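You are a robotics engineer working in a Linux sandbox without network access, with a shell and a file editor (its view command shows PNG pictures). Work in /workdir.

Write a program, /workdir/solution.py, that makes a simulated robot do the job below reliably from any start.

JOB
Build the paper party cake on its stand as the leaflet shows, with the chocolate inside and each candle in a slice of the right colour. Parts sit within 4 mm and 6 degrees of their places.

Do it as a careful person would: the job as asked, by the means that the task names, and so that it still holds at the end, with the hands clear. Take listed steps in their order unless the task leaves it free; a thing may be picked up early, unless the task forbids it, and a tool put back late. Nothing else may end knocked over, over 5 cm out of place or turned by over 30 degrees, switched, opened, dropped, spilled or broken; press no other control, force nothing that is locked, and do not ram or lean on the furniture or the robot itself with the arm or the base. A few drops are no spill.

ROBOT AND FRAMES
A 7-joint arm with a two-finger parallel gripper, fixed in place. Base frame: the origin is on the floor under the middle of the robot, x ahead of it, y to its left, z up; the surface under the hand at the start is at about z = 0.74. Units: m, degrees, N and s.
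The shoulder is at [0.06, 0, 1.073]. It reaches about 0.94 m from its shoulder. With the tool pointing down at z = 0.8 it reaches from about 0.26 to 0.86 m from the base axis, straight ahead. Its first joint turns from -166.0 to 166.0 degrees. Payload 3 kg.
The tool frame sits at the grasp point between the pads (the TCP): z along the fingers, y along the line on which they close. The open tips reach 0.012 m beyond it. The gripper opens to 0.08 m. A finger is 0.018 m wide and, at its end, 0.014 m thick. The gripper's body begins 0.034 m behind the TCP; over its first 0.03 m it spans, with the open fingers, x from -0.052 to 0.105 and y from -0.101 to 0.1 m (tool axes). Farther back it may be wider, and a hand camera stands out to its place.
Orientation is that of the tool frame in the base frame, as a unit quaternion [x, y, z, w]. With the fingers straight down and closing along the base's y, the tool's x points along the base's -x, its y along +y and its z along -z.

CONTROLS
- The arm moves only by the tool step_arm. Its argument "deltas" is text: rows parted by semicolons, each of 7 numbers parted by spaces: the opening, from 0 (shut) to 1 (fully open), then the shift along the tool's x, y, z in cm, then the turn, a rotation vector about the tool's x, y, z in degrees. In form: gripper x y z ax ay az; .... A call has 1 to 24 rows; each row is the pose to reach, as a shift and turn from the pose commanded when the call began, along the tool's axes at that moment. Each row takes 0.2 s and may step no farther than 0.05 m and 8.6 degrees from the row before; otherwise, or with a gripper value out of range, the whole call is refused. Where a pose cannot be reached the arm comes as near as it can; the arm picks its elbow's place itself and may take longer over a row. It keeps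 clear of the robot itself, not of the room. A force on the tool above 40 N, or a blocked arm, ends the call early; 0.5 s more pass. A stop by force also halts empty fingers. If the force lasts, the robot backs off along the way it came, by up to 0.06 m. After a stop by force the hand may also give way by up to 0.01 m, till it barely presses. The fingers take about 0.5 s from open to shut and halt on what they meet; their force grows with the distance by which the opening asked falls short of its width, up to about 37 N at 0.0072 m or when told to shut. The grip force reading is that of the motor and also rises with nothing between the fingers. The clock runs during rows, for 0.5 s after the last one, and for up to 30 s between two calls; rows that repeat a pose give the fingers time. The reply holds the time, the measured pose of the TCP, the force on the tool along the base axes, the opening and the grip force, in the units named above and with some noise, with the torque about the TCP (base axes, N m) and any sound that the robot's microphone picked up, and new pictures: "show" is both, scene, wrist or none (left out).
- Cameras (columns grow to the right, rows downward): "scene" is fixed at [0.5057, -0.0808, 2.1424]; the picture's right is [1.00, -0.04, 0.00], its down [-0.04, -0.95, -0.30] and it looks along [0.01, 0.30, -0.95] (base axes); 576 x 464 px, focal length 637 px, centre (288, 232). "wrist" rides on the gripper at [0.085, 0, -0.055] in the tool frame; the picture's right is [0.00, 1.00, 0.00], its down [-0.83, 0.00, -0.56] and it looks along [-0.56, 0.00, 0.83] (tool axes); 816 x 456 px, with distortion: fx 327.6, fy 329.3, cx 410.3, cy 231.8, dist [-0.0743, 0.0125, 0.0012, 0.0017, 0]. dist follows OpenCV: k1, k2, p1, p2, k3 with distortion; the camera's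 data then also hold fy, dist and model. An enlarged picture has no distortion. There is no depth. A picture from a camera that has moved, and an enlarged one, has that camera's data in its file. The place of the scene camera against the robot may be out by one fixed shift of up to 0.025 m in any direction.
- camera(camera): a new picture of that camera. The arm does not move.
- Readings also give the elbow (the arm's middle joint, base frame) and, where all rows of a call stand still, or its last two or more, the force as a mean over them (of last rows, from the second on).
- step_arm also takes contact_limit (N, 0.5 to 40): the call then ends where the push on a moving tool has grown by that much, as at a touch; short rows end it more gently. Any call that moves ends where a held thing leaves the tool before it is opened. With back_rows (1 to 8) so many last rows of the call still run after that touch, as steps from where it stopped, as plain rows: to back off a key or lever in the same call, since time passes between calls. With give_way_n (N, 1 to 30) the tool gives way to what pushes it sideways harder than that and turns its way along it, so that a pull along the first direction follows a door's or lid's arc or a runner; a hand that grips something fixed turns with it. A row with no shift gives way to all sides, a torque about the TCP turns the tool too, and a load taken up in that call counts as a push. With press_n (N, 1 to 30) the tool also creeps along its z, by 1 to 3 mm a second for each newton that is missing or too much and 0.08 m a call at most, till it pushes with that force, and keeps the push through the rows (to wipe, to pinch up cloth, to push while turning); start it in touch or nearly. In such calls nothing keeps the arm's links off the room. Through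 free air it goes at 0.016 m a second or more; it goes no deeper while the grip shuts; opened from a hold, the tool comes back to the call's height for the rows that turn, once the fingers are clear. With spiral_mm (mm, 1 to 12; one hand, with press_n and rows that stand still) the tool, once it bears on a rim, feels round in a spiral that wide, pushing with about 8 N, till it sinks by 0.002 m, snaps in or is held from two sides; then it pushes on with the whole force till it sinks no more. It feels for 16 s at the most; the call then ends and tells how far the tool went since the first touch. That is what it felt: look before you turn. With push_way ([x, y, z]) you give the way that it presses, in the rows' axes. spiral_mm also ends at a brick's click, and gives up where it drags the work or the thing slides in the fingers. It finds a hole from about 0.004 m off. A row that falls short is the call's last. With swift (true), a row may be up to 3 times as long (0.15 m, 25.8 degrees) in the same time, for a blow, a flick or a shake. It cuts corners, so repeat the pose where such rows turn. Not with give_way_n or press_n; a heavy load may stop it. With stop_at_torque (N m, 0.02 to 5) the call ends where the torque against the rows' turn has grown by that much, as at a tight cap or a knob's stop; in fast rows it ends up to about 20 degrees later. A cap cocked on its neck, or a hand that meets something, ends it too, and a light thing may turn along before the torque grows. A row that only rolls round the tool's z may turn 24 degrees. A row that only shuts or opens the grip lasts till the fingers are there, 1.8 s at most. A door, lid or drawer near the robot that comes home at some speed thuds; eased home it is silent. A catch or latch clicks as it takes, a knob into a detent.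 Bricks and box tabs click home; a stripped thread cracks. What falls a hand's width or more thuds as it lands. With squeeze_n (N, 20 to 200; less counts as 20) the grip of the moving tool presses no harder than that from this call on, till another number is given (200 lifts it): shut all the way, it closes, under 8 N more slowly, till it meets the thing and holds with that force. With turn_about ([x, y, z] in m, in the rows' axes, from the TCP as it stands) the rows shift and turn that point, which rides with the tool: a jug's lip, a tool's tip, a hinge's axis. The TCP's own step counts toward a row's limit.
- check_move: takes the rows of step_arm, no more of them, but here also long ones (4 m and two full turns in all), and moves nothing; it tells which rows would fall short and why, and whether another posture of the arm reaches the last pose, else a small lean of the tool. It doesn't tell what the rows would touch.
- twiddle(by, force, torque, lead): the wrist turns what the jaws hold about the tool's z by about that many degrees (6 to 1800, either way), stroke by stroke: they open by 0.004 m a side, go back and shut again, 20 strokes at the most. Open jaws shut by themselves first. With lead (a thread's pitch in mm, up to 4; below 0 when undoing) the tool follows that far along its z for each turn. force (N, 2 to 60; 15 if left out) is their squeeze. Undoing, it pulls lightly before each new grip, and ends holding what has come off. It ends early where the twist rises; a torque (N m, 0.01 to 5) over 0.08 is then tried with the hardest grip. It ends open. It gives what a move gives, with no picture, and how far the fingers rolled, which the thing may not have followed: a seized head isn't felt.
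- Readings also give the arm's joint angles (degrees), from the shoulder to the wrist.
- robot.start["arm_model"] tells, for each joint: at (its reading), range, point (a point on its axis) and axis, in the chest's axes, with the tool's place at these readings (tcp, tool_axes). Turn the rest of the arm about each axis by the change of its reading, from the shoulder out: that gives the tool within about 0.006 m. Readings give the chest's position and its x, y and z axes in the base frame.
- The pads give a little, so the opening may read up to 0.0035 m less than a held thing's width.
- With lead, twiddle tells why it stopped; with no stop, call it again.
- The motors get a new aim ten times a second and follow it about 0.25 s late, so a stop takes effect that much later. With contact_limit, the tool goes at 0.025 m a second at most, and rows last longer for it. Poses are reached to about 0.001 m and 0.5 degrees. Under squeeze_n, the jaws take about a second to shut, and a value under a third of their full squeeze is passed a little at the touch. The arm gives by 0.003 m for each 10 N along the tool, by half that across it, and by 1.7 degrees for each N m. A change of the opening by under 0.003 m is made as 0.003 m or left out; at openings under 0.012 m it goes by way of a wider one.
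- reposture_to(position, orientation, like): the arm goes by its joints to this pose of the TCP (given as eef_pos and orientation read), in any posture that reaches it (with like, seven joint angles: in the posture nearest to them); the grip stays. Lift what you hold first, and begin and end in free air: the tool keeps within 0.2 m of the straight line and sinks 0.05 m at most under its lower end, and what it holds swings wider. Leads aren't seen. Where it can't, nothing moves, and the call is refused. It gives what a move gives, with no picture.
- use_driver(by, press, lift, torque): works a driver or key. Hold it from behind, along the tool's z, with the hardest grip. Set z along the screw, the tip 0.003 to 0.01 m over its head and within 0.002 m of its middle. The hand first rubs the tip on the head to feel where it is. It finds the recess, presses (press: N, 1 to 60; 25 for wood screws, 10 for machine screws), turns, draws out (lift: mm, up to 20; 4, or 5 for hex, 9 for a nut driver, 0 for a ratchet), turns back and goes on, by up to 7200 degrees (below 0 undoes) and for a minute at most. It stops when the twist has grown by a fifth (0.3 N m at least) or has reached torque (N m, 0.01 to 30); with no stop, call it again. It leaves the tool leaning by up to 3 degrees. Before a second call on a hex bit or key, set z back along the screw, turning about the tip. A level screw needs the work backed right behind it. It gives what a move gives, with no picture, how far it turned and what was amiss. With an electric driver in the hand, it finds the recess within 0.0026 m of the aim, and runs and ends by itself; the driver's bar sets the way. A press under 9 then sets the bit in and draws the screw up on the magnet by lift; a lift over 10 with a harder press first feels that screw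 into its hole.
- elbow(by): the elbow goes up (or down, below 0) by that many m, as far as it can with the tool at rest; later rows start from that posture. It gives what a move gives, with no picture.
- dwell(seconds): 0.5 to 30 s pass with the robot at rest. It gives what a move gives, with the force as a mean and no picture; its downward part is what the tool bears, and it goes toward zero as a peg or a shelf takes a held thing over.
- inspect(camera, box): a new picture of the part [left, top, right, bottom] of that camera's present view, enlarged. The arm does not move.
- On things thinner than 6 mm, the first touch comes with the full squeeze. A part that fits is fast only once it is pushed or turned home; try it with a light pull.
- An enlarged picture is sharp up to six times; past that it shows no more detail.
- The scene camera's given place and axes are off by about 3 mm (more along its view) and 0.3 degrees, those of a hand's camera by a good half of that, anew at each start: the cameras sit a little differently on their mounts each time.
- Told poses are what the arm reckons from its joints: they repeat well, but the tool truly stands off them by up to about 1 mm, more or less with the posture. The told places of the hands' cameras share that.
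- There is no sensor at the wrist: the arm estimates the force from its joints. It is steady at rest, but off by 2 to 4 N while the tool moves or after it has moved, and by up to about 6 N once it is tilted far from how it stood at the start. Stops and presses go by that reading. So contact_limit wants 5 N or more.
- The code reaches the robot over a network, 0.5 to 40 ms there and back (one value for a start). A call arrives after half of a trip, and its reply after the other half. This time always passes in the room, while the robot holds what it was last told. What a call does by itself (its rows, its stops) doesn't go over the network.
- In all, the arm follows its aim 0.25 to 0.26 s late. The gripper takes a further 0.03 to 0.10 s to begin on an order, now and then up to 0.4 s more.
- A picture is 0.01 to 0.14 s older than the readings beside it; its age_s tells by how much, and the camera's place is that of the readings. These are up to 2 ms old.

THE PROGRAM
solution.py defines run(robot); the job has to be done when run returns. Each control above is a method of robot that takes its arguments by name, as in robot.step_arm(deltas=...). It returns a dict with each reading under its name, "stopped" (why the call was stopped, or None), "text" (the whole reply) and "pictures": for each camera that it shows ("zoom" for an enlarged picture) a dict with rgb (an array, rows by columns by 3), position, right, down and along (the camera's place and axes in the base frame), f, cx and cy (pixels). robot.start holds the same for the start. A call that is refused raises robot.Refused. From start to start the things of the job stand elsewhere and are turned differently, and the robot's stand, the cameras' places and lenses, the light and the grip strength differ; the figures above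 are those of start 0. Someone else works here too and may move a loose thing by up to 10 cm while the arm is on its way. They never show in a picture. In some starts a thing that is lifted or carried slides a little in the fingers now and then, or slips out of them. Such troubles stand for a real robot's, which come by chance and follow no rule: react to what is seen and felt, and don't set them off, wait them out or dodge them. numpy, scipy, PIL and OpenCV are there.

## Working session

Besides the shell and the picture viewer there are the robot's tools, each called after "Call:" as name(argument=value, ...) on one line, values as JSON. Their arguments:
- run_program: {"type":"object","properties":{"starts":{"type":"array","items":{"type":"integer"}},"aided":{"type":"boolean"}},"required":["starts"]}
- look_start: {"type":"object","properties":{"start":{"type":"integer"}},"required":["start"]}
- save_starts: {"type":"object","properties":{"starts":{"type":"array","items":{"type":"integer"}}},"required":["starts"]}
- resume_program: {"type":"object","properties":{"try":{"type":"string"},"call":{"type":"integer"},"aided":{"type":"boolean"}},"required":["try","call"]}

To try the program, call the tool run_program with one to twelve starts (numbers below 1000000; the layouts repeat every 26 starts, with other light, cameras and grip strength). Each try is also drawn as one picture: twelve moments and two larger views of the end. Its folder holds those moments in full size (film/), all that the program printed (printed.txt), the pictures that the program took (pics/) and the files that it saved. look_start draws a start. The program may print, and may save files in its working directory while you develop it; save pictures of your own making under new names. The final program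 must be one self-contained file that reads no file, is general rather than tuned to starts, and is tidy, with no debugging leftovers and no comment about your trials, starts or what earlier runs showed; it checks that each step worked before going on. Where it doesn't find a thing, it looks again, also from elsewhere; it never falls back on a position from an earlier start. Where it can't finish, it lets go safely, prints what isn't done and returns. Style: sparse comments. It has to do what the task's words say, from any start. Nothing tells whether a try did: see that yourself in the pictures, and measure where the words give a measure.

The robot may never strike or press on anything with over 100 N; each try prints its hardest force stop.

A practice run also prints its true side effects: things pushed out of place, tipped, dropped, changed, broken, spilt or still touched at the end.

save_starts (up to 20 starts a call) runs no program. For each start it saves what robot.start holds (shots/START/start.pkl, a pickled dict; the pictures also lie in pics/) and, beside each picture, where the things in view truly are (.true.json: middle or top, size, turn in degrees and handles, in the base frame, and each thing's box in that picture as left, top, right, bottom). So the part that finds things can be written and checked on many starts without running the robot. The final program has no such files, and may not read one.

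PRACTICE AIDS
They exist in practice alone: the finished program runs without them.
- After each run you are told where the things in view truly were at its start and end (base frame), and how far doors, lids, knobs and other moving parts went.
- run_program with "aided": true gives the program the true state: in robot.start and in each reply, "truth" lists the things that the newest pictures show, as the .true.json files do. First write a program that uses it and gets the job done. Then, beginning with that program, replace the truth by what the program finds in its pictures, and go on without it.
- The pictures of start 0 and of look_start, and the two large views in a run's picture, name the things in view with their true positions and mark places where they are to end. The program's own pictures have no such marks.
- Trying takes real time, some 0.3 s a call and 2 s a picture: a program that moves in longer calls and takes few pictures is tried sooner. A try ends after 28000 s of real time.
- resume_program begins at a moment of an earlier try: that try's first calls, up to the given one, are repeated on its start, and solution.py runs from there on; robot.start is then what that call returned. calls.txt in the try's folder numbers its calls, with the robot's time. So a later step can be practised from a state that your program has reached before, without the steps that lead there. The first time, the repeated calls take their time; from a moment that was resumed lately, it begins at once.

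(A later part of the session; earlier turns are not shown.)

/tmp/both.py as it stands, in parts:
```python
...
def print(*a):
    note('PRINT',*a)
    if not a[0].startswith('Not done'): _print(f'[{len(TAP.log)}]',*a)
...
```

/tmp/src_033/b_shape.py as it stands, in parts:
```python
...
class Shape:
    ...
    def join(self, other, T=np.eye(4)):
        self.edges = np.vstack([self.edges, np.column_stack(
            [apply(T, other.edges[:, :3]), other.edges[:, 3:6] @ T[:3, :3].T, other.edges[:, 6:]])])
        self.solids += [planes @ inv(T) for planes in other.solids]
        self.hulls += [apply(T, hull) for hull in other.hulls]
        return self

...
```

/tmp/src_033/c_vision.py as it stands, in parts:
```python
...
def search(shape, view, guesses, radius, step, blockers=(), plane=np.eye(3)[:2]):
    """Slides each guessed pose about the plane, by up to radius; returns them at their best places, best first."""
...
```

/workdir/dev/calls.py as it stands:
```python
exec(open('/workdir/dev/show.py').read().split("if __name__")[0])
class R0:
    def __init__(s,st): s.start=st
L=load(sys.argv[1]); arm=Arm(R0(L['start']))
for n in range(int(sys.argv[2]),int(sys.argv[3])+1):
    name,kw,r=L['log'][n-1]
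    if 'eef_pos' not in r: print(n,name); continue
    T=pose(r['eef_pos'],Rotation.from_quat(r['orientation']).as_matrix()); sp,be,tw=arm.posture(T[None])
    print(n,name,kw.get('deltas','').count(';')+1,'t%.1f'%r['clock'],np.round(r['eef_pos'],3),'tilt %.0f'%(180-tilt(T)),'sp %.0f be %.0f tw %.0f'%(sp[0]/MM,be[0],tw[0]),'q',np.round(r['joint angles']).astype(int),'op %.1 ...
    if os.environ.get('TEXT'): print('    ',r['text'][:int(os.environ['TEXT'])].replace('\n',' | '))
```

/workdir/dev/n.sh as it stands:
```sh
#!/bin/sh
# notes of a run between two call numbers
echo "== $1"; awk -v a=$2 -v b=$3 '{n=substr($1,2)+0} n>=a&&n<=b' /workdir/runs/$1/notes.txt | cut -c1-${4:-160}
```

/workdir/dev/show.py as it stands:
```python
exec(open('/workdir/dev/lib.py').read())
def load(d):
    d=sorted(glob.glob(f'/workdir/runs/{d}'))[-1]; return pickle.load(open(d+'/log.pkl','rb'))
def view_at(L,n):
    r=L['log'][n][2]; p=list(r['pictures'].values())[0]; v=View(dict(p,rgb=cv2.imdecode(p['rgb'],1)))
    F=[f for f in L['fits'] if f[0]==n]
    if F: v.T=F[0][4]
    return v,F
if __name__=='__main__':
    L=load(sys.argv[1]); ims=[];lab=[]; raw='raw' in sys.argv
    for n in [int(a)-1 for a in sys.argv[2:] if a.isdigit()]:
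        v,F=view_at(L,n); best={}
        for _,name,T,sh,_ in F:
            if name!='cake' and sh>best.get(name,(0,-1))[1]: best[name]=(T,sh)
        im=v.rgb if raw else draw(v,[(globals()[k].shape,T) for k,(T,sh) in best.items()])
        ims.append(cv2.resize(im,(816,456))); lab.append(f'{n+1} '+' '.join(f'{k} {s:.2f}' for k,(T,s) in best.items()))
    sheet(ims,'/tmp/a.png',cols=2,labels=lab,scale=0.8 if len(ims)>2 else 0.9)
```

View /tmp/a.png

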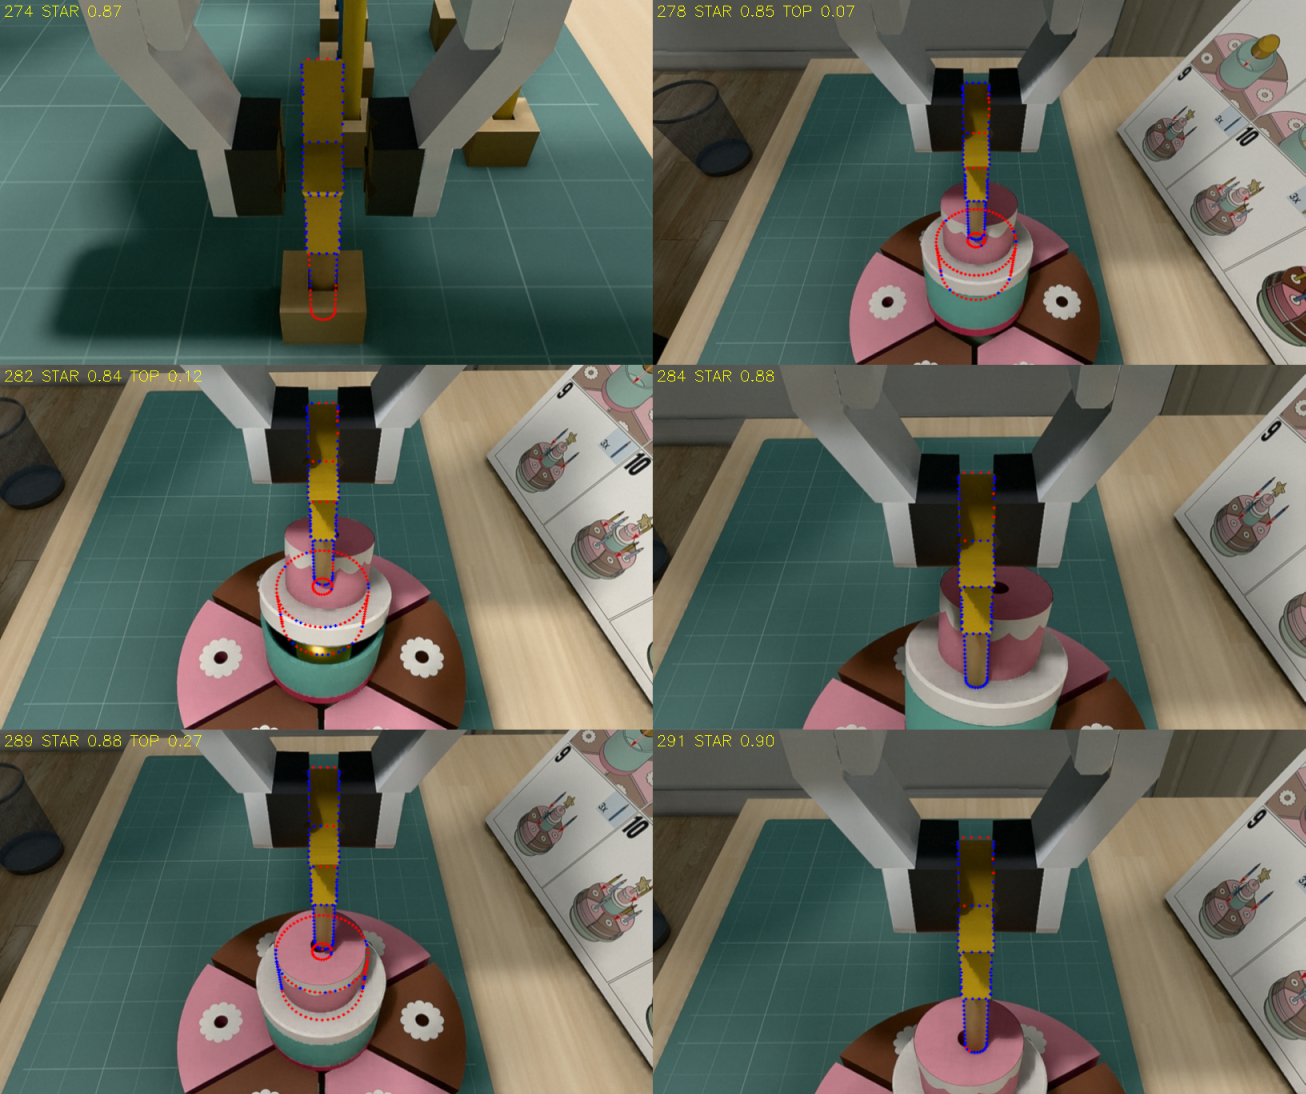

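```bash
cd /workdir && python3 - <<'E'
import re,glob
for f in sorted(glob.glob('runs/0[123]*/notes.txt')):
    part=None
    for l in open(f):
        if 'CHOOSE' in l: part=' '.join(l.split()[2:5])
        m=re.search(r' held \[([^\]]*)\] \[([^\]]*)\]',l)
        if m:
            d=[float(x) for x in m[1].split()]; a=[float(x) for x in m[2].split()]
            if sum(x*x for x in d)**.5>2.5 or sum(x*x for x in a)**.5>4: print(f.split('/')[1],part,l.strip()[:110])
E
```

```text
012_start3 white lid cost [207]  held [-2.3 -1.2  1.4] [ 0.3 -0.8  0.2] [0.64, '..', 0.65] open 55.3
012_start3 gold star cost [240]  held [-8.2 -1.1  0.6] [-0.3 -9.4 -0.5] [0.41, '..', 0.61] open 7.2
012_start3 gold star cost [242]  held [-7.5 -0.   8.6] [  0.6 -10.1  -2.4] [0.57, '..', 0.69] open 7.2
012_start3 gold star cost [246]  held [-11.9   0.5   1.2] [ -0.2 -10.8  -0.3] [0.64, '..', 0.72] open 7.2
012_start3 gold star cost [248]  held [ 8.9 -0.3  1.9] [0.  7.8 0.2] [0.68, '..', 0.75] open 7.2
013_start3 brown slice cost [163]  held [ 2.9 -0.3 -1.1] [-0.   1.2 -1.5] [0.86] open 48.4
013_start3 brown slice cost [183]  held [ 2.6  0.6 -1.3] [-0.6  1.   0.3] [0.88] open 47.9
013_start3 brown slice cost [200]  held [ 3.6  0.2 -1.8] [ 0.1  1.1 -0.8] [0.87] open 47.9
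013_start3 brown slice cost [218]  held [ 3.6  0.6 -1.8] [-0.6  1.8 -0.3] [0.91] open 47.9
013_start3 brown slice cost [234]  held [ 3.3  0.3 -1.6] [-0.3  1.2 -0.5] [0.85] open 47.9
013_start3 brown slice cost [250]  held [ 4.1  0.1 -1.8] [-0.   1.5 -1.1] [0.87] open 47.5
013_start3 brown slice cost [268]  held [ 4.   0.3 -1.8] [-0.5  1.3 -0.5] [0.88] open 47.4
016_start3 blue candle cost [321]  held [  8.8   0.1 -11.3] [-0.2 -6.5 -0.3] [0.49, '..', 0.7] open 6.0/21.4
016_start3 blue candle cost [330]  held [-2.4  0.2  0.6] [-0.1  4.2 -0.1] [0.63, '..', 0.74] open 6.3/23.5
016_start3 blue candle cost [364]  held [-4.5 -0.1 -3.1] [ 0.1 -6.4  0.1] [0.79, '..', 0.88] open 6.2/22.5
016_start3 blue candle cost [371]  held [ 2.9 -0.   1. ] [-0.   2.9 -0. ] [0.76, '..', 0.76] open 6.0/21.7
016_start3 blue candle cost [373]  held [-22.   -0.    1.9] [-0.  -9.4 -0. ] [0.71, '..', 0.82] open 6.0/22.0
016_start3 blue candle cost [375]  held [23.1 -0.1 -3. ] [0.1 8.9 0.2] [0.48, '..', 0.79] open 6.0/22.1
016_start3 blue candle cost [379]  held [-22.3  -0.7  -0.6] [  0.2 -11.6   0.6] [0.77, '..', 0.83] open 6.2/22.2
016_start3 blue candle cost [423]  held [  7.8   0.1 -10.1] [-0.1 -6.2 -0. ] [0.58, '..', 0.73] open 6.0/21.4
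017_start1 gold chocolate cost [201]  held [ 0.1  0.  -0.9] [ 0.2 -7.1  0.4] [0.78, '..', 0.87] open 26.4/18.1
017_start1 gold star cost [268]  held [ 3.1 -0.   0.7] [ 0.   3.1 -0. ] [0.82] open 7.1/29.1
017_start1 gold star cost [270]  held [-5.4 -0.  -1.7] [ 0.  -6.3  0.2] [0.68, '..', 0.84] open 7.1/29.2
017_start3 blue candle cost [283]  held [ 2.4 -0.1  0.7] [0.1 3.  0.1] [0.91] open 7.0/26.5
017_start3 blue candle cost [285]  held [ 2.6 -0.1  0.9] [0.1 3.6 0. ] [0.84] open 7.0/26.5
017_start3 blue candle cost [287]  held [-4.   0.2 -2.8] [-0.2 -7.4 -0.1] [0.73, '..', 0.94] open 7.0/26.8
017_start3 blue candle cost [316]  held [-3.3 -0.1 -0.6] [ 0.1 -3.7  0.1] [0.9] open 6.9/29.2
017_start3 yellow candle cost [398]  held [-8.1 -0.7 10.7] [ 0.2 -5.   0.8] [0.64, '..', 0.8] open 6.0/17.6
017_start3 yellow candle cost [404]  held [10.8  0.1 -9.5] [-0.1 -0.2 -0.4] [0.75, '..', 0.83] open 6.0/17.2
017_start3 yellow candle cost [406]  held [-6.   0.6  4.8] [-0.   9.6 -0.1] [0.72, '..', 0.79] open 6.0/17.6
017_start3 yellow candle cost [412]  held [-6.2  0.1  9.8] [-0. -5. -0.] [0.76, '..', 0.96] open 6.0/17.4
017_start3 yellow candle cost [425]  held [ 1.8 -0.2  2. ] [0.2 2.8 0.5] [0.66, '..', 0.69] open 6.0/17.5
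017_start3 yellow candle cost [427]  held [ 7.2 -0.4 -6.8] [ 0.1 -8.1 -0.2] [0.66, '..', 0.74] open 6.0/17.3
017_start3 yellow candle cost [431]  held [ 4.5 -0.3 -3.7] [-0.  15.4 -0. ] [0.26, '..', 0.76] open 6.0/17.2
017_start3 yellow candle cost [433]  held [ -9.7   0.4 -24.3] [ -0.2 -27.3  -0.4] [0.41, '..', 0.85] open 6.0/17.4
017_start3 yellow candle cost [436]  held [-7.4  0.1  1.1] [-0.  -4.2 -0.1] [0.71, '..', 0.95] open 6.0/17.7
017_start3 yellow candle cost [438]  held [ 2.2 -0.2 -2.2] [ 0.  -0.5  0.2] [0.75, '..', 0.88] open 6.0/18.2
017_start3 yellow candle cost [447]  held [ 5.2  0.1 19.1] [ 0.  20.5  0. ] [0.79, '..', 0.85] open 6.0/17.9
017_start9 blue candle cost [364]  held [2.8 0.  1.1] [-0.   4.2 -0. ] [0.82] open 7.0/28.3
017_start9 blue candle cost [366]  held [-4.8 -0.1 -2.4] [ 0.1 -7.7  0.1] [0.72, '..', 0.9] open 7.0/27.8
017_start9 blue candle cost [368]  held [ 2.4 -0.   1.2] [0.  3.8 0. ] [0.93] open 7.0/28.7
017_start9 blue candle cost [390]  held [2.6 0.1 0.9] [-0.   3.3 -0. ] [0.88] open 6.7/40.8
017_start9 blue candle cost [392]  held [-2.5 -0.1 -1. ] [ 0.1 -3.4  0. ] [0.75, '..', 0.92] open 6.7/41.0
017_start9 blue candle cost [394]  held [2.6 0.2 0.8] [-0.1  3.3 -0.1] [0.84] open 6.7/41.1
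017_start9 blue candle cost [396]  held [-2.6 -0.1 -0.9] [ 0.1 -3.3  0.1] [0.73, '..', 0.92] open 6.7/40.7
017_start9 blue candle cost [425]  held [ 2.4 -0.1  1. ] [0.1 3.3 0.1] [0.9] open 6.7/40.4
017_start9 blue candle cost [427]  held [-2.3  0.1 -1.2] [-0.1 -3.5 -0.1] [0.75, '..', 0.93] open 6.7/40.1
017_start9 yellow candle cost [506]  held [-2.  -0.  -1.9] [-0. -3. -0.] [0.96] open 6.4/17.6
017_start9 yellow candle cost [509]  held [1.9 0.5 2.5] [-0.2  3.5 -0.6] [0.82] open 6.4/17.3
017_start9 yellow candle cost [513]  held [ 0.9 -0.4 -8.3] [ 0.2 -7.5  0.4] [0.79, '..', 0.96] open 6.4/17.2
017_start9 yellow candle cost [522]  held [-3.6 -0.  -1.2] [ 0.  -3.1  0.1] [0.64, '..', 0.98] open 6.1/17.1
017_start9 yellow candle cost [539]  held [1.2 0.1 2.3] [-0.   2.8 -0.1] [0.86] open 6.1/17.5
017_start9 yellow candle cost [543]  held [-2.3 -0.  -2.9] [ 0.  -3.9  0. ] [0.79, '..', 0.94] open 6.1/17.0
020_start15 brown slice cost [129]  held [-2.4 -0.4  1. ] [ 0.5 -1.3  1.3] [0.77, '..', 0.78] open 47.3/16.6
020_start20 yellow candle cost [360]  held [-2.   0.1  4.8] [-0.   3.1 -0.1] [0.46, '..', 0.83] open 6.0/16.6
025_start17 pink slice cost [75]  held [-0.1  0.   3.6] [-0.1  1.5 -0.3] [0.22, 0.96] open 50.7/2.9
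025_start22 white lid cost [274]  held [ 1.1 -0.7  4.4] [0.1 1.  0. ] [0.25, '..', 0.91] open 56.3/3.4
025_start23 yellow candle cost [344]  held [ 1.   0.2 -4.6] [0.1 1.3 0. ] [0.39, '..', 0.9] open 6.9/30.4
028_start19 blue candle cost [653]  held [ 2.  -0.4 -0.8] [ 0.1  4.1 -0.1] [0.81, 0.82] open 6.9/31.2
028_start21 blue candle cost [640]  held [-2.5 -0.5  0.3] [ 0.2 -2.1 -0.1] [0.88, 0.88] open 7.0/30.7
029_start19 yellow candle cost [436]  held [-0.1  0.5 -3.1] [-0.2  1.3  0.2] [0.39, '..', 0.83] open 6.9/31.6
030_start26 gold chocolate cost [200]  held [-4.9  0.3  3.6] [-0.3  2.3  0.7] [0.6, '..', 0.69] open 26.9/17.7
030_start26 gold chocolate cost [208]  held [ 7.3 -0.2 -4.9] [ 0.1  0.1 -0.4] [0.62, '..', 0.69] open 26.9/17.2
030_start30 gold chocolate cost [256]  held [-7.2  0.   3.7] [0.  7.2 0.1] [0.71, '..', 0.8] open 26.1/17.8
030_start37 gold star cost [214]  held [3.5 0.1 1.1] [-0.   3.7 -0.3] [0.8, 0.85] open 7.2/35.2
030_start37 gold star cost [216]  held [-3.7 -0.1 -1.2] [ 0.  -3.8  0.5] [0.8, 0.9] open 7.2/35.2
030_start37 gold star cost [218]  held [ 4.3 -0.4  1.3] [ 0.4  4.4 -0. ] [0.78, 0.84] open 7.2/35.3
030_start37 gold star cost [220]  held [-2.5  0.3 -0.3] [-0.3 -1.9  0. ] [0.75, 0.82] open 7.2/35.5
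030_start37 gold chocolate cost [242]  held [ 2.5 -0.4 -1.4] [ 0.3 -0.   0.5] [0.92, 0.81] open 26.4/18.8
030_start37 gold chocolate cost [245]  held [-2.5  0.4  1.4] [-0.3  0.1 -0.4] [0.93, 0.92] open 26.4/19.1
030_start37 gold star cost [320]  held [-3.8 -0.1 -1.2] [ 0.1 -3.5  0.2] [0.78, 0.92] open 7.2/34.0
030_start37 gold star cost [328]  held [-3.1  0.2  0.3] [-0.2 -1.4  0. ] [0.8, '..', 0.92] open 7.2/34.7
030_start37 blue candle cost [388]  held [ 3.7 -0.   1.4] [ 0.   5.1 -0. ] [0.72, 0.86] open 6.8/25.0
030_start37 blue candle cost [390]  held [-3.7  0.  -1.3] [-0.1 -5.1  0. ] [0.76, 0.92] open 6.8/25.1
030_start37 blue candle cost [392]  held [ 4.2 -0.2  1.8] [0.3 6.3 0.1] [0.69, 0.86] open 6.8/24.7
030_start37 blue candle cost [394]  held [-4.9  0.2 -1.1] [-0.2 -5.5 -0.1] [0.57, '..', 0.9] open 6.8/25.5
030_start43 blue candle cost [333]  held [-7.1 -0.8 13.5] [0.  4.7 0.5] [0.12, '..', 0.75] open 6.5/14.8
030_start43 blue candle cost [336]  held [ 6.2  0.  -7.5] [-0.1 -6.8 -0.1] [0.61, '..', 0.84] open 6.5/14.5
032_start2 gold chocolate cost [299]  held [-0.5 -0.5 -0.1] [-0.1 -6.9 -0.2] [0.75, '..', 0.87] open 26.2/18.8
032_start2 pink top tier [474]  held [-2.6  0.  -5.8] [-0.  -5.6 -0. ] [0.14, '..', 0.98] open 33.0/1.6
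032_start2 pink top tier [476]  held [-1.7  0.1 -9.6] [-0.2 -4.2  0. ] [0.23, '..', 0.97] open 33.0/2.6
033_start54 gold chocolate cost [208]  held [-1.5  0.3  3.3] [-0.2 -5.  -0.4] [0.1, '..', 0.84] open 26.0/18.4
033_start58 gold chocolate cost [222]  held [ 0.4 -0.  -1. ] [-0.1 -6.1 -0.1] [0.8, '..', 0.86] open 26.9/18.3
033_start59 gold chocolate cost [228]  held [-0.6 -0.1 -0.2] [ 0.2 -4.  -0.1] [0.86, 0.86] open 26.5/17.5
033_start73 yellow candle cost [409]  held [ 0.6  0.1 -2.3] [-0.1 -6.9 -0.2] [0.57, '..', 0.84] open 7.0/32.9
033_start77 yellow candle cost [447]  held [3.1 0.1 1.9] [-0.1  5.1  0. ] [0.7, 0.81] open 7.0/23.6
033_start77 yellow candle cost [449]  held [-4.2 -0.  -0.7] [ 0.  -4.4 -0. ] [0.72, '..', 0.87] open 7.0/23.5
035_start112 gold star cost [278]  held [ 0.1 -0.4 10.3] [ 0.1 -0.1 -0.1] [0.41, '..', 0.85] open 7.3/23.4
035_start115 gold star cost [212]  held [3.8 0.3 1. ] [-0.2  3.7 -0.2] [0.86, 0.86] open 7.3/25.7
035_start115 gold star cost [214]  held [-3.9 -0.3 -0.9] [ 0.2 -3.6  0.2] [0.71, '..', 0.85] open 7.3/25.4
035_start120 gold star cost [195]  held [ 3.4 -0.2  1.5] [0.2 4.  0.2] [0.83, 0.84] open 7.2/32.5
035_start121 pink top tier [284]  held [2.6 0.1 1.6] [-0.   3.4 -0.1] [0.61, '..', 0.99] open 32.8/2.7
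```

```bash
cd /workdir && sh dev/n.sh 035_start122 285 400 200; cat runs/035_start122/printed.txt
```

```text
== 035_start122
[290]  pinch None tries 2 35.5/2.5N
[294]  held [-0.  -0.7 -0.1] [ 0. -0. -0.] [0.97, 0.97] open 35.5/2.1
[294]  cake [ 0.  -0.2  0.1] [ 0.  0. -0.] [ 0.  -0.   0.1] [ 0.  -0.1 -0. ] [0.94, 0.9]
[295] step 8 stop: None F [1.  0.2 0.9] z 0.9014 open 35.5 
[296]  held [ 0.1 -0.  -0. ] [ 0.1 -0.   0. ] [0.97, 0.97] open 35.5/2.5
[296]  cake [-0.   0.1 -0.2] [ 0.  0. -0.] [-0.   0.1 -0.1] [ 0.  -0.1  0. ] [0.94, 0.93]
[297] step 6 stop: None F [0.2 0.5 3.1] z 0.8899 open 35.5 
[298]  held [-0.1 -0.1 -0.2] [ 0.1 -0.1 -0. ] [0.97, 0.97] open 35.5/2.0
[298]  cake [ 0.  -0.4  0.1] [0. 0. 0.]  [0.77]
[298]  left -0.0
[301]  cake [ 0.1  0.  -0.1] [0. 0. 0.]  [0.91]
[301]  SITS white lid True [0.2 0.4 0. ] tilt 0.1 yaw 0.0 [0.91, 0.94]
[301]  SITS white lid True [0.2 0.4 0. ] tilt 0.1 yaw 0.0 []
[301] CHOOSE gold star cost 0.4 pitch 0 w 7 tip 41.0 r 0.77
[304]  sight [ 0.4 -0.4  0.1] [ 0.2  0.3 -0. ] [0.93]
[306] step 6 stop: None F [-0.6  0.9  2.1] z 0.8003 open 17.4 
[307]  sight [-0.3  0.2 -0.1] [ 0.1  0.2 -0. ] [0.92]
[311]  held [-0.5 -0.6 -0.9] [ 0.4 -1.3  0.2] [0.91, 0.91] open 7.0/20.5
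[311]  cake [0.4 0.8 0.1] [ 0.   0.  -0.1] [0.3 0.8 0. ] [-0.1 -0.1 -0.1] [0.93, 0.92]
[312] step 8 stop: None F [-0.5  0.9  0.1] z 0.9464 open 7.0 
[313]  held [0.1 0.  0.1] [-0.   0.4 -0.1] [0.93, 0.92] open 7.0/21.7
[313]  cake [-0.1 -0.4 -0.1] [0. 0. 0.] [-0.1 -0.4 -0.1] [-0. -0. -0.] [0.93, 0.92]
[314] step 6 stop: in row 6: F [-1.   1.7  1.3] z 0.9258 open 7.0 
[315]  held [ 0.8 -0.   0.4] [-0.   1.3  0.1] [0.95, 0.95] open 7.0/22.0
[315]  cake [-0.1  0.2 -0.2] [0. 0. 0.]  [0.72]
[315]  left -0.6
[318]  cake [-0.1  0.2  0.1] [ 0.  0. -0.]  [0.83]
[320]  cake [-0.1 -0.6  0. ] [0.  0.  0.2]  [0.89]
[322]  cake [ 0.2  0.5 -0. ] [ 0.   0.  -0.2]  [0.69]
[322]  SITS pink top tier False [ 2.9 -2.1  0. ] tilt 0.1 yaw 0.9 [0.59, 0.61]
[322]  SITS pink top tier False [ 2.9 -2.1  0. ] tilt 0.1 yaw 0.9 []
[322] PRINT Trying again: the gold star sits badly.
[322] CHOOSE gold star cost 0.3 pitch 0 w 7 tip 41.0 r 0.70
[325]  sight [-4.3  8.4  3.1] [ 0.  -1.4  2. ] [0.47, 0.55, 0.59, 0.54]
[327] step 6 stop: in row 2: F [0.4 0.1 1.1] z 0.9407 open 17.0 
[328]  sight [-4.9 -2.8 -0.2] [0.5 0.2 1.5] [0.59, 0.73, 0.74, 0.76]
[329] step 8 stop: in row 1: F [ 0.1  0.2 -1.3] z 0.9396 open 17.0 
[331] PRINT Trying again: something is in the way at the gold star.
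[331] CHOOSE gold star cost 0.3 pitch 0 w 7 tip 41.0 r 0.70
[334] PRINT Trying again: the gold star is not where it was.
[335]  cake [-0.   0.1 -0. ] [ 0.  0. -0.]  [0.83]
[337]  cake [-0.3 -0.4  0.1] [0.  0.  0.2]  [0.88]
[339]  cake [ 0.7  0.2 -0.1] [ 0.   0.  -0.1]  [0.7]
[342]  coverage star 0.61
[342] CHOOSE gold star cost 35.5 pitch 70 w 7 tip -9.5 r 0.74
[345]  sight [-0.3  0.2  0. ] [-0.1  0.2  0.2] [0.94]
[347] step 6 stop: None F [0.2 0.9 1.5] z 0.7627 open 17.0 
[348]  sight [-0.  -0.4  0. ] [-0.1  0.3  0. ] [0.93]
[352] step None stop: stopped in row 16: the held thing left the tool; the commanded pose is now the measured one F [-1.8  3.7 -3. ] z 0.9815 open 0.0 
[352] PRINT Trying again: the part slipped out of the fingers.
[361]  coverage star 0.40
[361] PRINT Trying again: no way to take the gold star.
[396]  coverage star 0.61
[396] PRINT Trying again: no way to take the gold star.
[322] Trying again: the gold star sits badly.
[331] Trying again: something is in the way at the gold star.
[334] Trying again: the gold star is not where it was.
[352] Trying again: the part slipped out of the fingers.
[361] Trying again: no way to take the gold star.
[396] Trying again: no way to take the gold star.
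[433] Trying again: no way to take the gold star.
[433] Stopped: no way to take the gold star.
calls 433 cpu 66 clock 584.9
```

```bash
cd /workdir && export OMP_NUM_THREADS=1 && python3 dev/show.py 035_start122 313 315 318 320 322 325 && python3 dev/calls.py 035_start122 312 334 | cut -c1-220
```

```text
312 step_arm 4 t394.6 [0.516 0.475 0.946] tilt 1 sp 142 be 53 tw -43 q [ 38  27  10 100  -7  54 -84] op 7.0/21.7 F [-0.5  0.9  0.1]  
313 inspect
314 step_arm 6 t396.7 [0.517 0.474 0.926] tilt 1 sp 145 be 51 tw -43 q [ 38  29  10 101  -8  51 -84] op 7.0/22.0 F [-1.   1.7  1.3] stopped in row 6: the force on the tool changed by as much a 
315 inspect
316 step_arm 2 t398.1 [0.517 0.474 0.926] tilt 1 sp 145 be 51 tw -43 q [ 38  29  10 101  -8  51 -84] op 12.9/0.1 F [-1.   1.7  0.6]  
317 step_arm 5 t399.6 [0.516 0.474 0.964] tilt 1 sp 140 be 55 tw -43 q [ 37  26  11 100  -7  56 -84] op 12.9/0.1 F [ 0.   1.3 -2.9]  
318 inspect
319 step_arm 20 t404.5 [0.518 0.473 0.968] tilt 9 sp 105 be 69 tw 45 q [47 30 -1 90  0 69  0] op 12.9/0.0 F [ 0.1  0.2 -1.8]  
320 inspect
321 step_arm 20 t409.3 [0.536 0.457 0.964] tilt 6 sp 139 be 55 tw -53 q [ 31  26  13 100   0  55 -93] op 12.9/0.1 F [-0.3  1.9 -0.6]  
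322 inspect
323 step_arm 6 t411.4 [0.517 0.471 0.966] tilt 0 sp 143 be 55 tw -45 q [ 35  25  12 101  -6  55 -87] op 12.9/0.1 F [ 0.  -0.3 -1.7]  
324 step_arm 2 t412.3 [0.517 0.471 0.966] tilt 0 sp 143 be 55 tw -45 q [ 35  25  12 101  -6  55 -87] op 17.0/0.0 F [-0.1 -0.2 -1.7]  
325 inspect
326 step_arm 2 t413.5 [0.511 0.478 0.968] tilt 1 sp 145 be 54 tw -45 q [ 36  25  12 101  -7  54 -86] op 17.0/0.1 F [ 1.3 -0.2 -2.4]  
327 step_arm 3 t415.5 [0.511 0.479 0.941] tilt 1 sp 148 be 51 tw -45 q [ 36  27  12 102  -8  51 -86] op 17.0/0.0 F [0.4 0.1 1.1] stopped in row 2: the force on the tool changed by as much a 
328 inspect
329 step_arm 2 t416.8 [0.51  0.478 0.94 ] tilt 2 sp 149 be 50 tw -45 q [ 36  27  12 102  -8  51 -86] op 17.0/0.0 F [ 0.1  0.2 -1.3] stopped in row 1: the force on the tool changed by as much a 
330 step_arm 2 t417.8 [0.511 0.478 0.94 ] tilt 2 sp 150 be 50 tw -45 q [ 36  27  12 102  -8  51 -86] op 17.0/0.1 F [ 0.1  0.2 -1.4]  
331 step_arm 3 t418.9 [0.512 0.479 0.968] tilt 1 sp 143 be 54 tw -46 q [ 36  25  13 100  -8  55 -87] op 17.0/0.1 F [ 0.7  0.3 -3. ]  
332 step_arm 6 t420.8 [0.506 0.476 0.968] tilt 1 sp 151 be 53 tw -47 q [ 35  24  13 103  -7  53 -88] op 17.0/0.1 F [ 0.7  0.7 -1.3]  
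333 step_arm 2 t421.7 [0.506 0.476 0.968] tilt 1 sp 151 be 53 tw -47 q [ 35  24  13 103  -7  53 -88] op 17.0/0.1 F [ 0.8  0.7 -1.3]  
334 inspect
```

View /tmp/a.png

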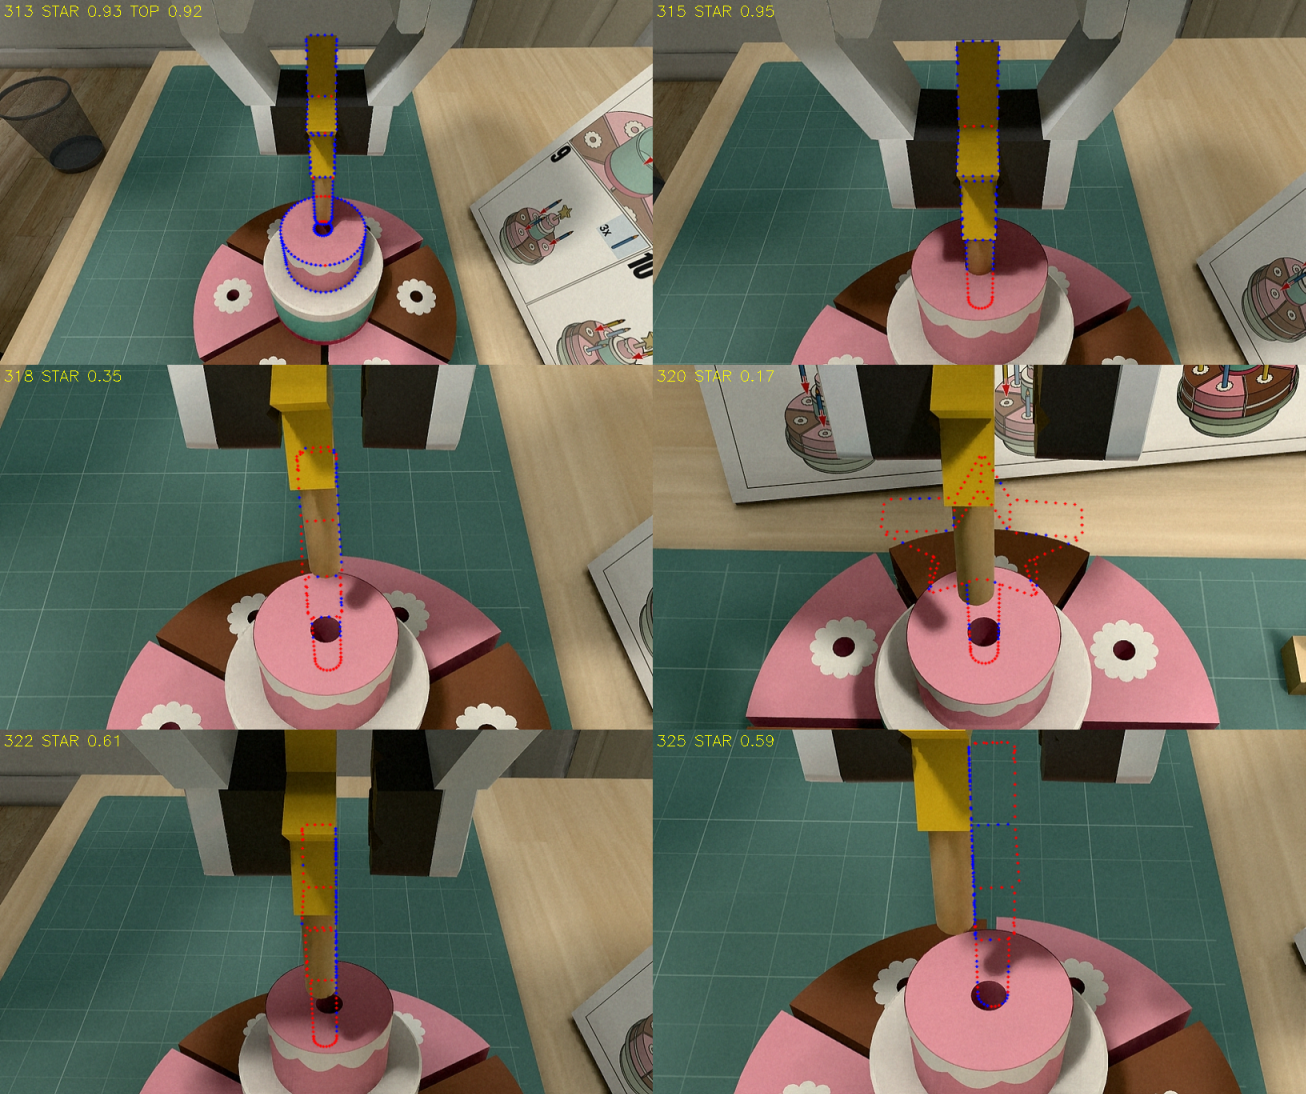

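```bash
cd /workdir && cat > solution.py <<'E'
import numpy as np, cv2
def run(robot):
    ims=[]
    def shot(label):
        r=robot.inspect(camera='wrist',box=[300,120,520,300]); im=r['pictures']['zoom']['rgb'].copy()
        im=cv2.resize(im,(440,360)); cv2.putText(im,label,(5,20),0,0.7,(255,255,0),2); ims.append(im)
    def go(mm,x=0,y=0,z=0):
        row=f'{mm/80} {x} {y} {z} 0 0 0'
        r=robot.step_arm(deltas=row+';'+row,squeeze_n=20); print(mm,r['opening'],r['force'],r['stopped'])
    shot('start')
    for mm in (13.2,17,21,26,32):
        go(mm); shot(str(mm))
    go(32,z=-2); shot('up'); go(32,z=-2); shot('up')
    cv2.imwrite('sheet.png',np.vstack([np.hstack(ims[:4]),np.hstack(ims[4:8])])[...,::-1])
E
```

```text
(no output)
```

Call:
resume_program(try="035_start122", call=315)

```text
start 122: the program ran to its end; ended at 404 s after 15 calls; force stops 0; side effects: pc topper is still touched; picture: runs/036_start122/film.png
truly, at the start (base frame, m): cake slice box middle [0.452, 0.621, 0.768], turned -45.0 degrees; paper candle middle [0.658, 0.41, 0.782], turned -45.0 degrees; cake slice box middle [0.328, 0.625, 0.768], turned -45.0 degrees; paper candle middle [0.689, 0.378, 0.782], turned -45.0 degrees; cake slice box middle [0.195, 0.688, 0.768], turned 1.0 degrees; paper candle middle [0.651, 0.339, 0.782], turned -45.0 degrees; cake slice box middle [0.392, 0.561, 0.768], turned -45.0 degrees; paper candle middle [0.721, 0.346, 0.782], turned -45.0 degrees; cake slice box middle [0.223, 0.491, 0.768], turned 102.0 degrees; paper candle middle [0.619, 0.371, 0.782], turned -45.0 degrees; cake slice box middle [0.388, 0.685, 0.768], turned -45.0 degrees; paper candle middle [0.682, 0.308, 0.782], turned -45.0 degrees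; round tier box middle [0.339, 0.385, 0.771], turned -18.0 degrees; foil-wrapped chocolate middle [0.83, 0.284, 0.758], turned -153.0 degrees; round tier lid middle [0.631, 0.122, 0.761], turned -105.0 degrees; small top tier middle [0.654, 0.251, 0.761], turned 84.0 degrees
truly, at the end (base frame, m): cake slice box middle [0.481, 0.438, 0.804], turned -45.0 degrees; paper candle middle [0.658, 0.41, 0.782], turned -45.0 degrees; cake slice box middle [0.468, 0.487, 0.804], turned -105.0 degrees; paper candle middle [0.689, 0.378, 0.782], turned -45.0 degrees; cake slice box middle [0.503, 0.523, 0.804], turned -165.0 degrees; paper candle middle [0.651, 0.339, 0.782], turned -45.0 degrees; cake slice box middle [0.553, 0.509, 0.804], turned 135.0 degrees; paper candle middle [0.721, 0.346, 0.782], turned -45.0 degrees; cake slice box middle [0.566, 0.461, 0.804], turned 75.0 degrees; paper candle middle [0.619, 0.371, 0.782], turned -45.0 degrees; cake slice box middle [0.529, 0.425, 0.804], turned 15.0 degrees; paper candle middle [0.682, 0.308, 0.782], turned -45.0 degrees; round tier box middle [0.517, 0.474, 0.835], turned 22.0 degrees; round tier lid middle [0.517, 0.473, 0.863], turned -75.0 degrees; small top tier middle [0.517, 0.473, 0.878], turned -36.0 degrees; star topper middle [0.507, 0.466, 0.949], turned -45.0 degrees
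13.2 0.0129 [-1.1, 1.7, 0.6] None
17 0.017 [-1.0, 1.8, 1.1] None
21 0.0211 [-1.0, 1.8, 1.2] None
26 0.0259 [-1.0, 1.9, 0.9] None
32 0.0318 [-1.0, 1.9, 1.0] None
32 0.0318 [-0.6, 1.0, -1.6] None
32 0.0318 [0.1, 0.7, -0.3] None
```

View /workdir/runs/036_start122/sheet.png

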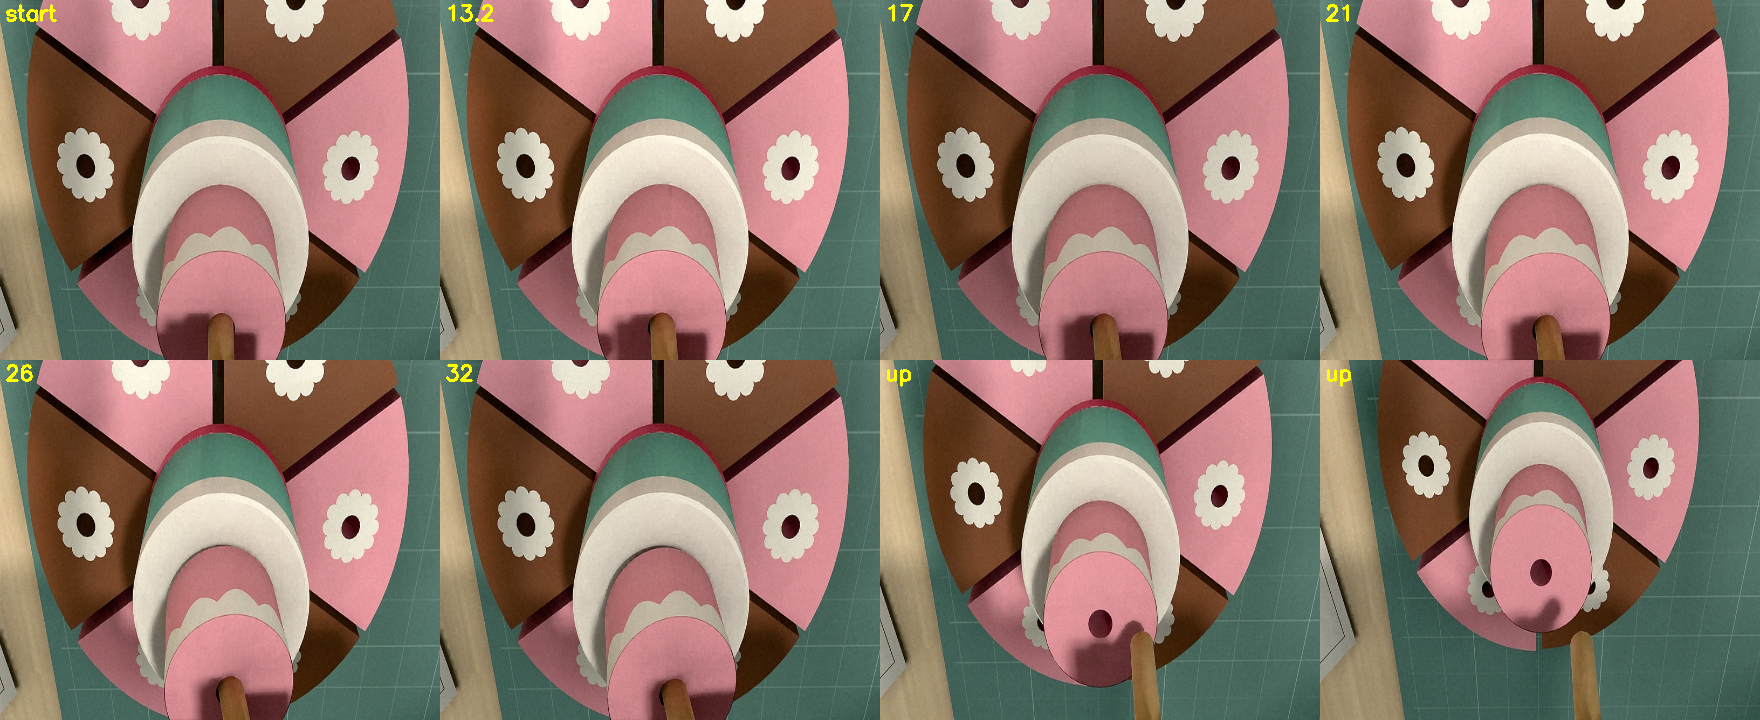

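```bash
cd /workdir && cat > solution.py <<'E'
import numpy as np, cv2
def run(robot):
    ims=[]
    def shot(label):
        r=robot.inspect(camera='wrist',box=[345,270,481,410]); im=r['pictures']['zoom']['rgb'].copy()
        im=cv2.resize(im,(480,480))[::-1,::-1].copy(); im=(255*(im/255.)**0.6).astype(np.uint8); cv2.putText(im,label,(5,20),0,0.7,(255,255,0),2); ims.append(im)
    def go(mm,x=0,y=0,z=0):
        row=f'{mm/80} {x} {y} {z} 0 0 0'
        r=robot.step_arm(deltas=row+';'+row,squeeze_n=20); print(mm,r['opening'],r['force'],r['grip_force'],r['stopped'],r.get('sound'))
    shot('start')
    for mm in (13.2,17):
        go(mm); shot(str(mm))
    go(17,z=-2); shot('up')
    go(0); shot('shut')
    go(13); shot('13')
    go(20); shot('20')
    go(20,z=-1); shot('up')
    cv2.imwrite('sheet.png',np.vstack([np.hstack(ims[:4]),np.hstack(ims[4:8])])[...,::-1])
E
```

```text
(no output)
```

Call:
resume_program(try="035_start122", call=315)

```text
start 122: the program ran to its end; ended at 405 s after 15 calls; force stops 0; side effects: none; picture: runs/037_start122/film.png
truly, at the start (base frame, m): cake slice box middle [0.452, 0.621, 0.768], turned -45.0 degrees; paper candle middle [0.658, 0.41, 0.782], turned -45.0 degrees; cake slice box middle [0.328, 0.625, 0.768], turned -45.0 degrees; paper candle middle [0.689, 0.378, 0.782], turned -45.0 degrees; cake slice box middle [0.195, 0.688, 0.768], turned 1.0 degrees; paper candle middle [0.651, 0.339, 0.782], turned -45.0 degrees; cake slice box middle [0.392, 0.561, 0.768], turned -45.0 degrees; paper candle middle [0.721, 0.346, 0.782], turned -45.0 degrees; cake slice box middle [0.223, 0.491, 0.768], turned 102.0 degrees; paper candle middle [0.619, 0.371, 0.782], turned -45.0 degrees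; cake slice box middle [0.388, 0.685, 0.768], turned -45.0 degrees; paper candle middle [0.682, 0.308, 0.782], turned -45.0 degrees; round tier box middle [0.339, 0.385, 0.771], turned -18.0 degrees; foil-wrapped chocolate middle [0.83, 0.284, 0.758], turned -153.0 degrees; round tier lid middle [0.631, 0.122, 0.761], turned -105.0 degrees; small top tier middle [0.654, 0.251, 0.761], turned 84.0 degrees
truly, at the end (base frame, m): cake slice box middle [0.481, 0.438, 0.804], turned -45.0 degrees; paper candle middle [0.658, 0.41, 0.782], turned -45.0 degrees; cake slice box middle [0.468, 0.487, 0.804], turned -105.0 degrees; paper candle middle [0.689, 0.378, 0.782], turned -45.0 degrees; cake slice box middle [0.503, 0.523, 0.804], turned -165.0 degrees; paper candle middle [0.651, 0.339, 0.782], turned -45.0 degrees; cake slice box middle [0.553, 0.509, 0.804], turned 135.0 degrees; paper candle middle [0.721, 0.346, 0.782], turned -45.0 degrees; cake slice box middle [0.566, 0.461, 0.804], turned 75.0 degrees; paper candle middle [0.619, 0.371, 0.782], turned -45.0 degrees; cake slice box middle [0.529, 0.425, 0.804], turned 15.0 degrees; paper candle middle [0.682, 0.308, 0.782], turned -45.0 degrees; round tier box middle [0.517, 0.474, 0.835], turned 22.0 degrees; round tier lid middle [0.517, 0.473, 0.863], turned -75.0 degrees; small top tier middle [0.516, 0.473, 0.878], turned -35.0 degrees; star topper middle [0.516, 0.472, 0.909], turned -45.0 degrees
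13.2 0.0129 [-1.1, 1.7, 0.6] 0.1 None None
17 0.017 [-1.0, 1.8, 1.1] 0.1 None None
17 0.017 [-1.0, 0.5, -1.1] 0.0 None None
0 0.007 [-0.7, 0.6, -1.3] 21.0 None None
13 0.0133 [-0.7, 0.6, -1.4] 0.1 None None
20 0.0204 [-0.8, 0.5, -1.4] 0.1 None None
20 0.0204 [-0.1, 1.1, -0.9] 0.1 None None
```

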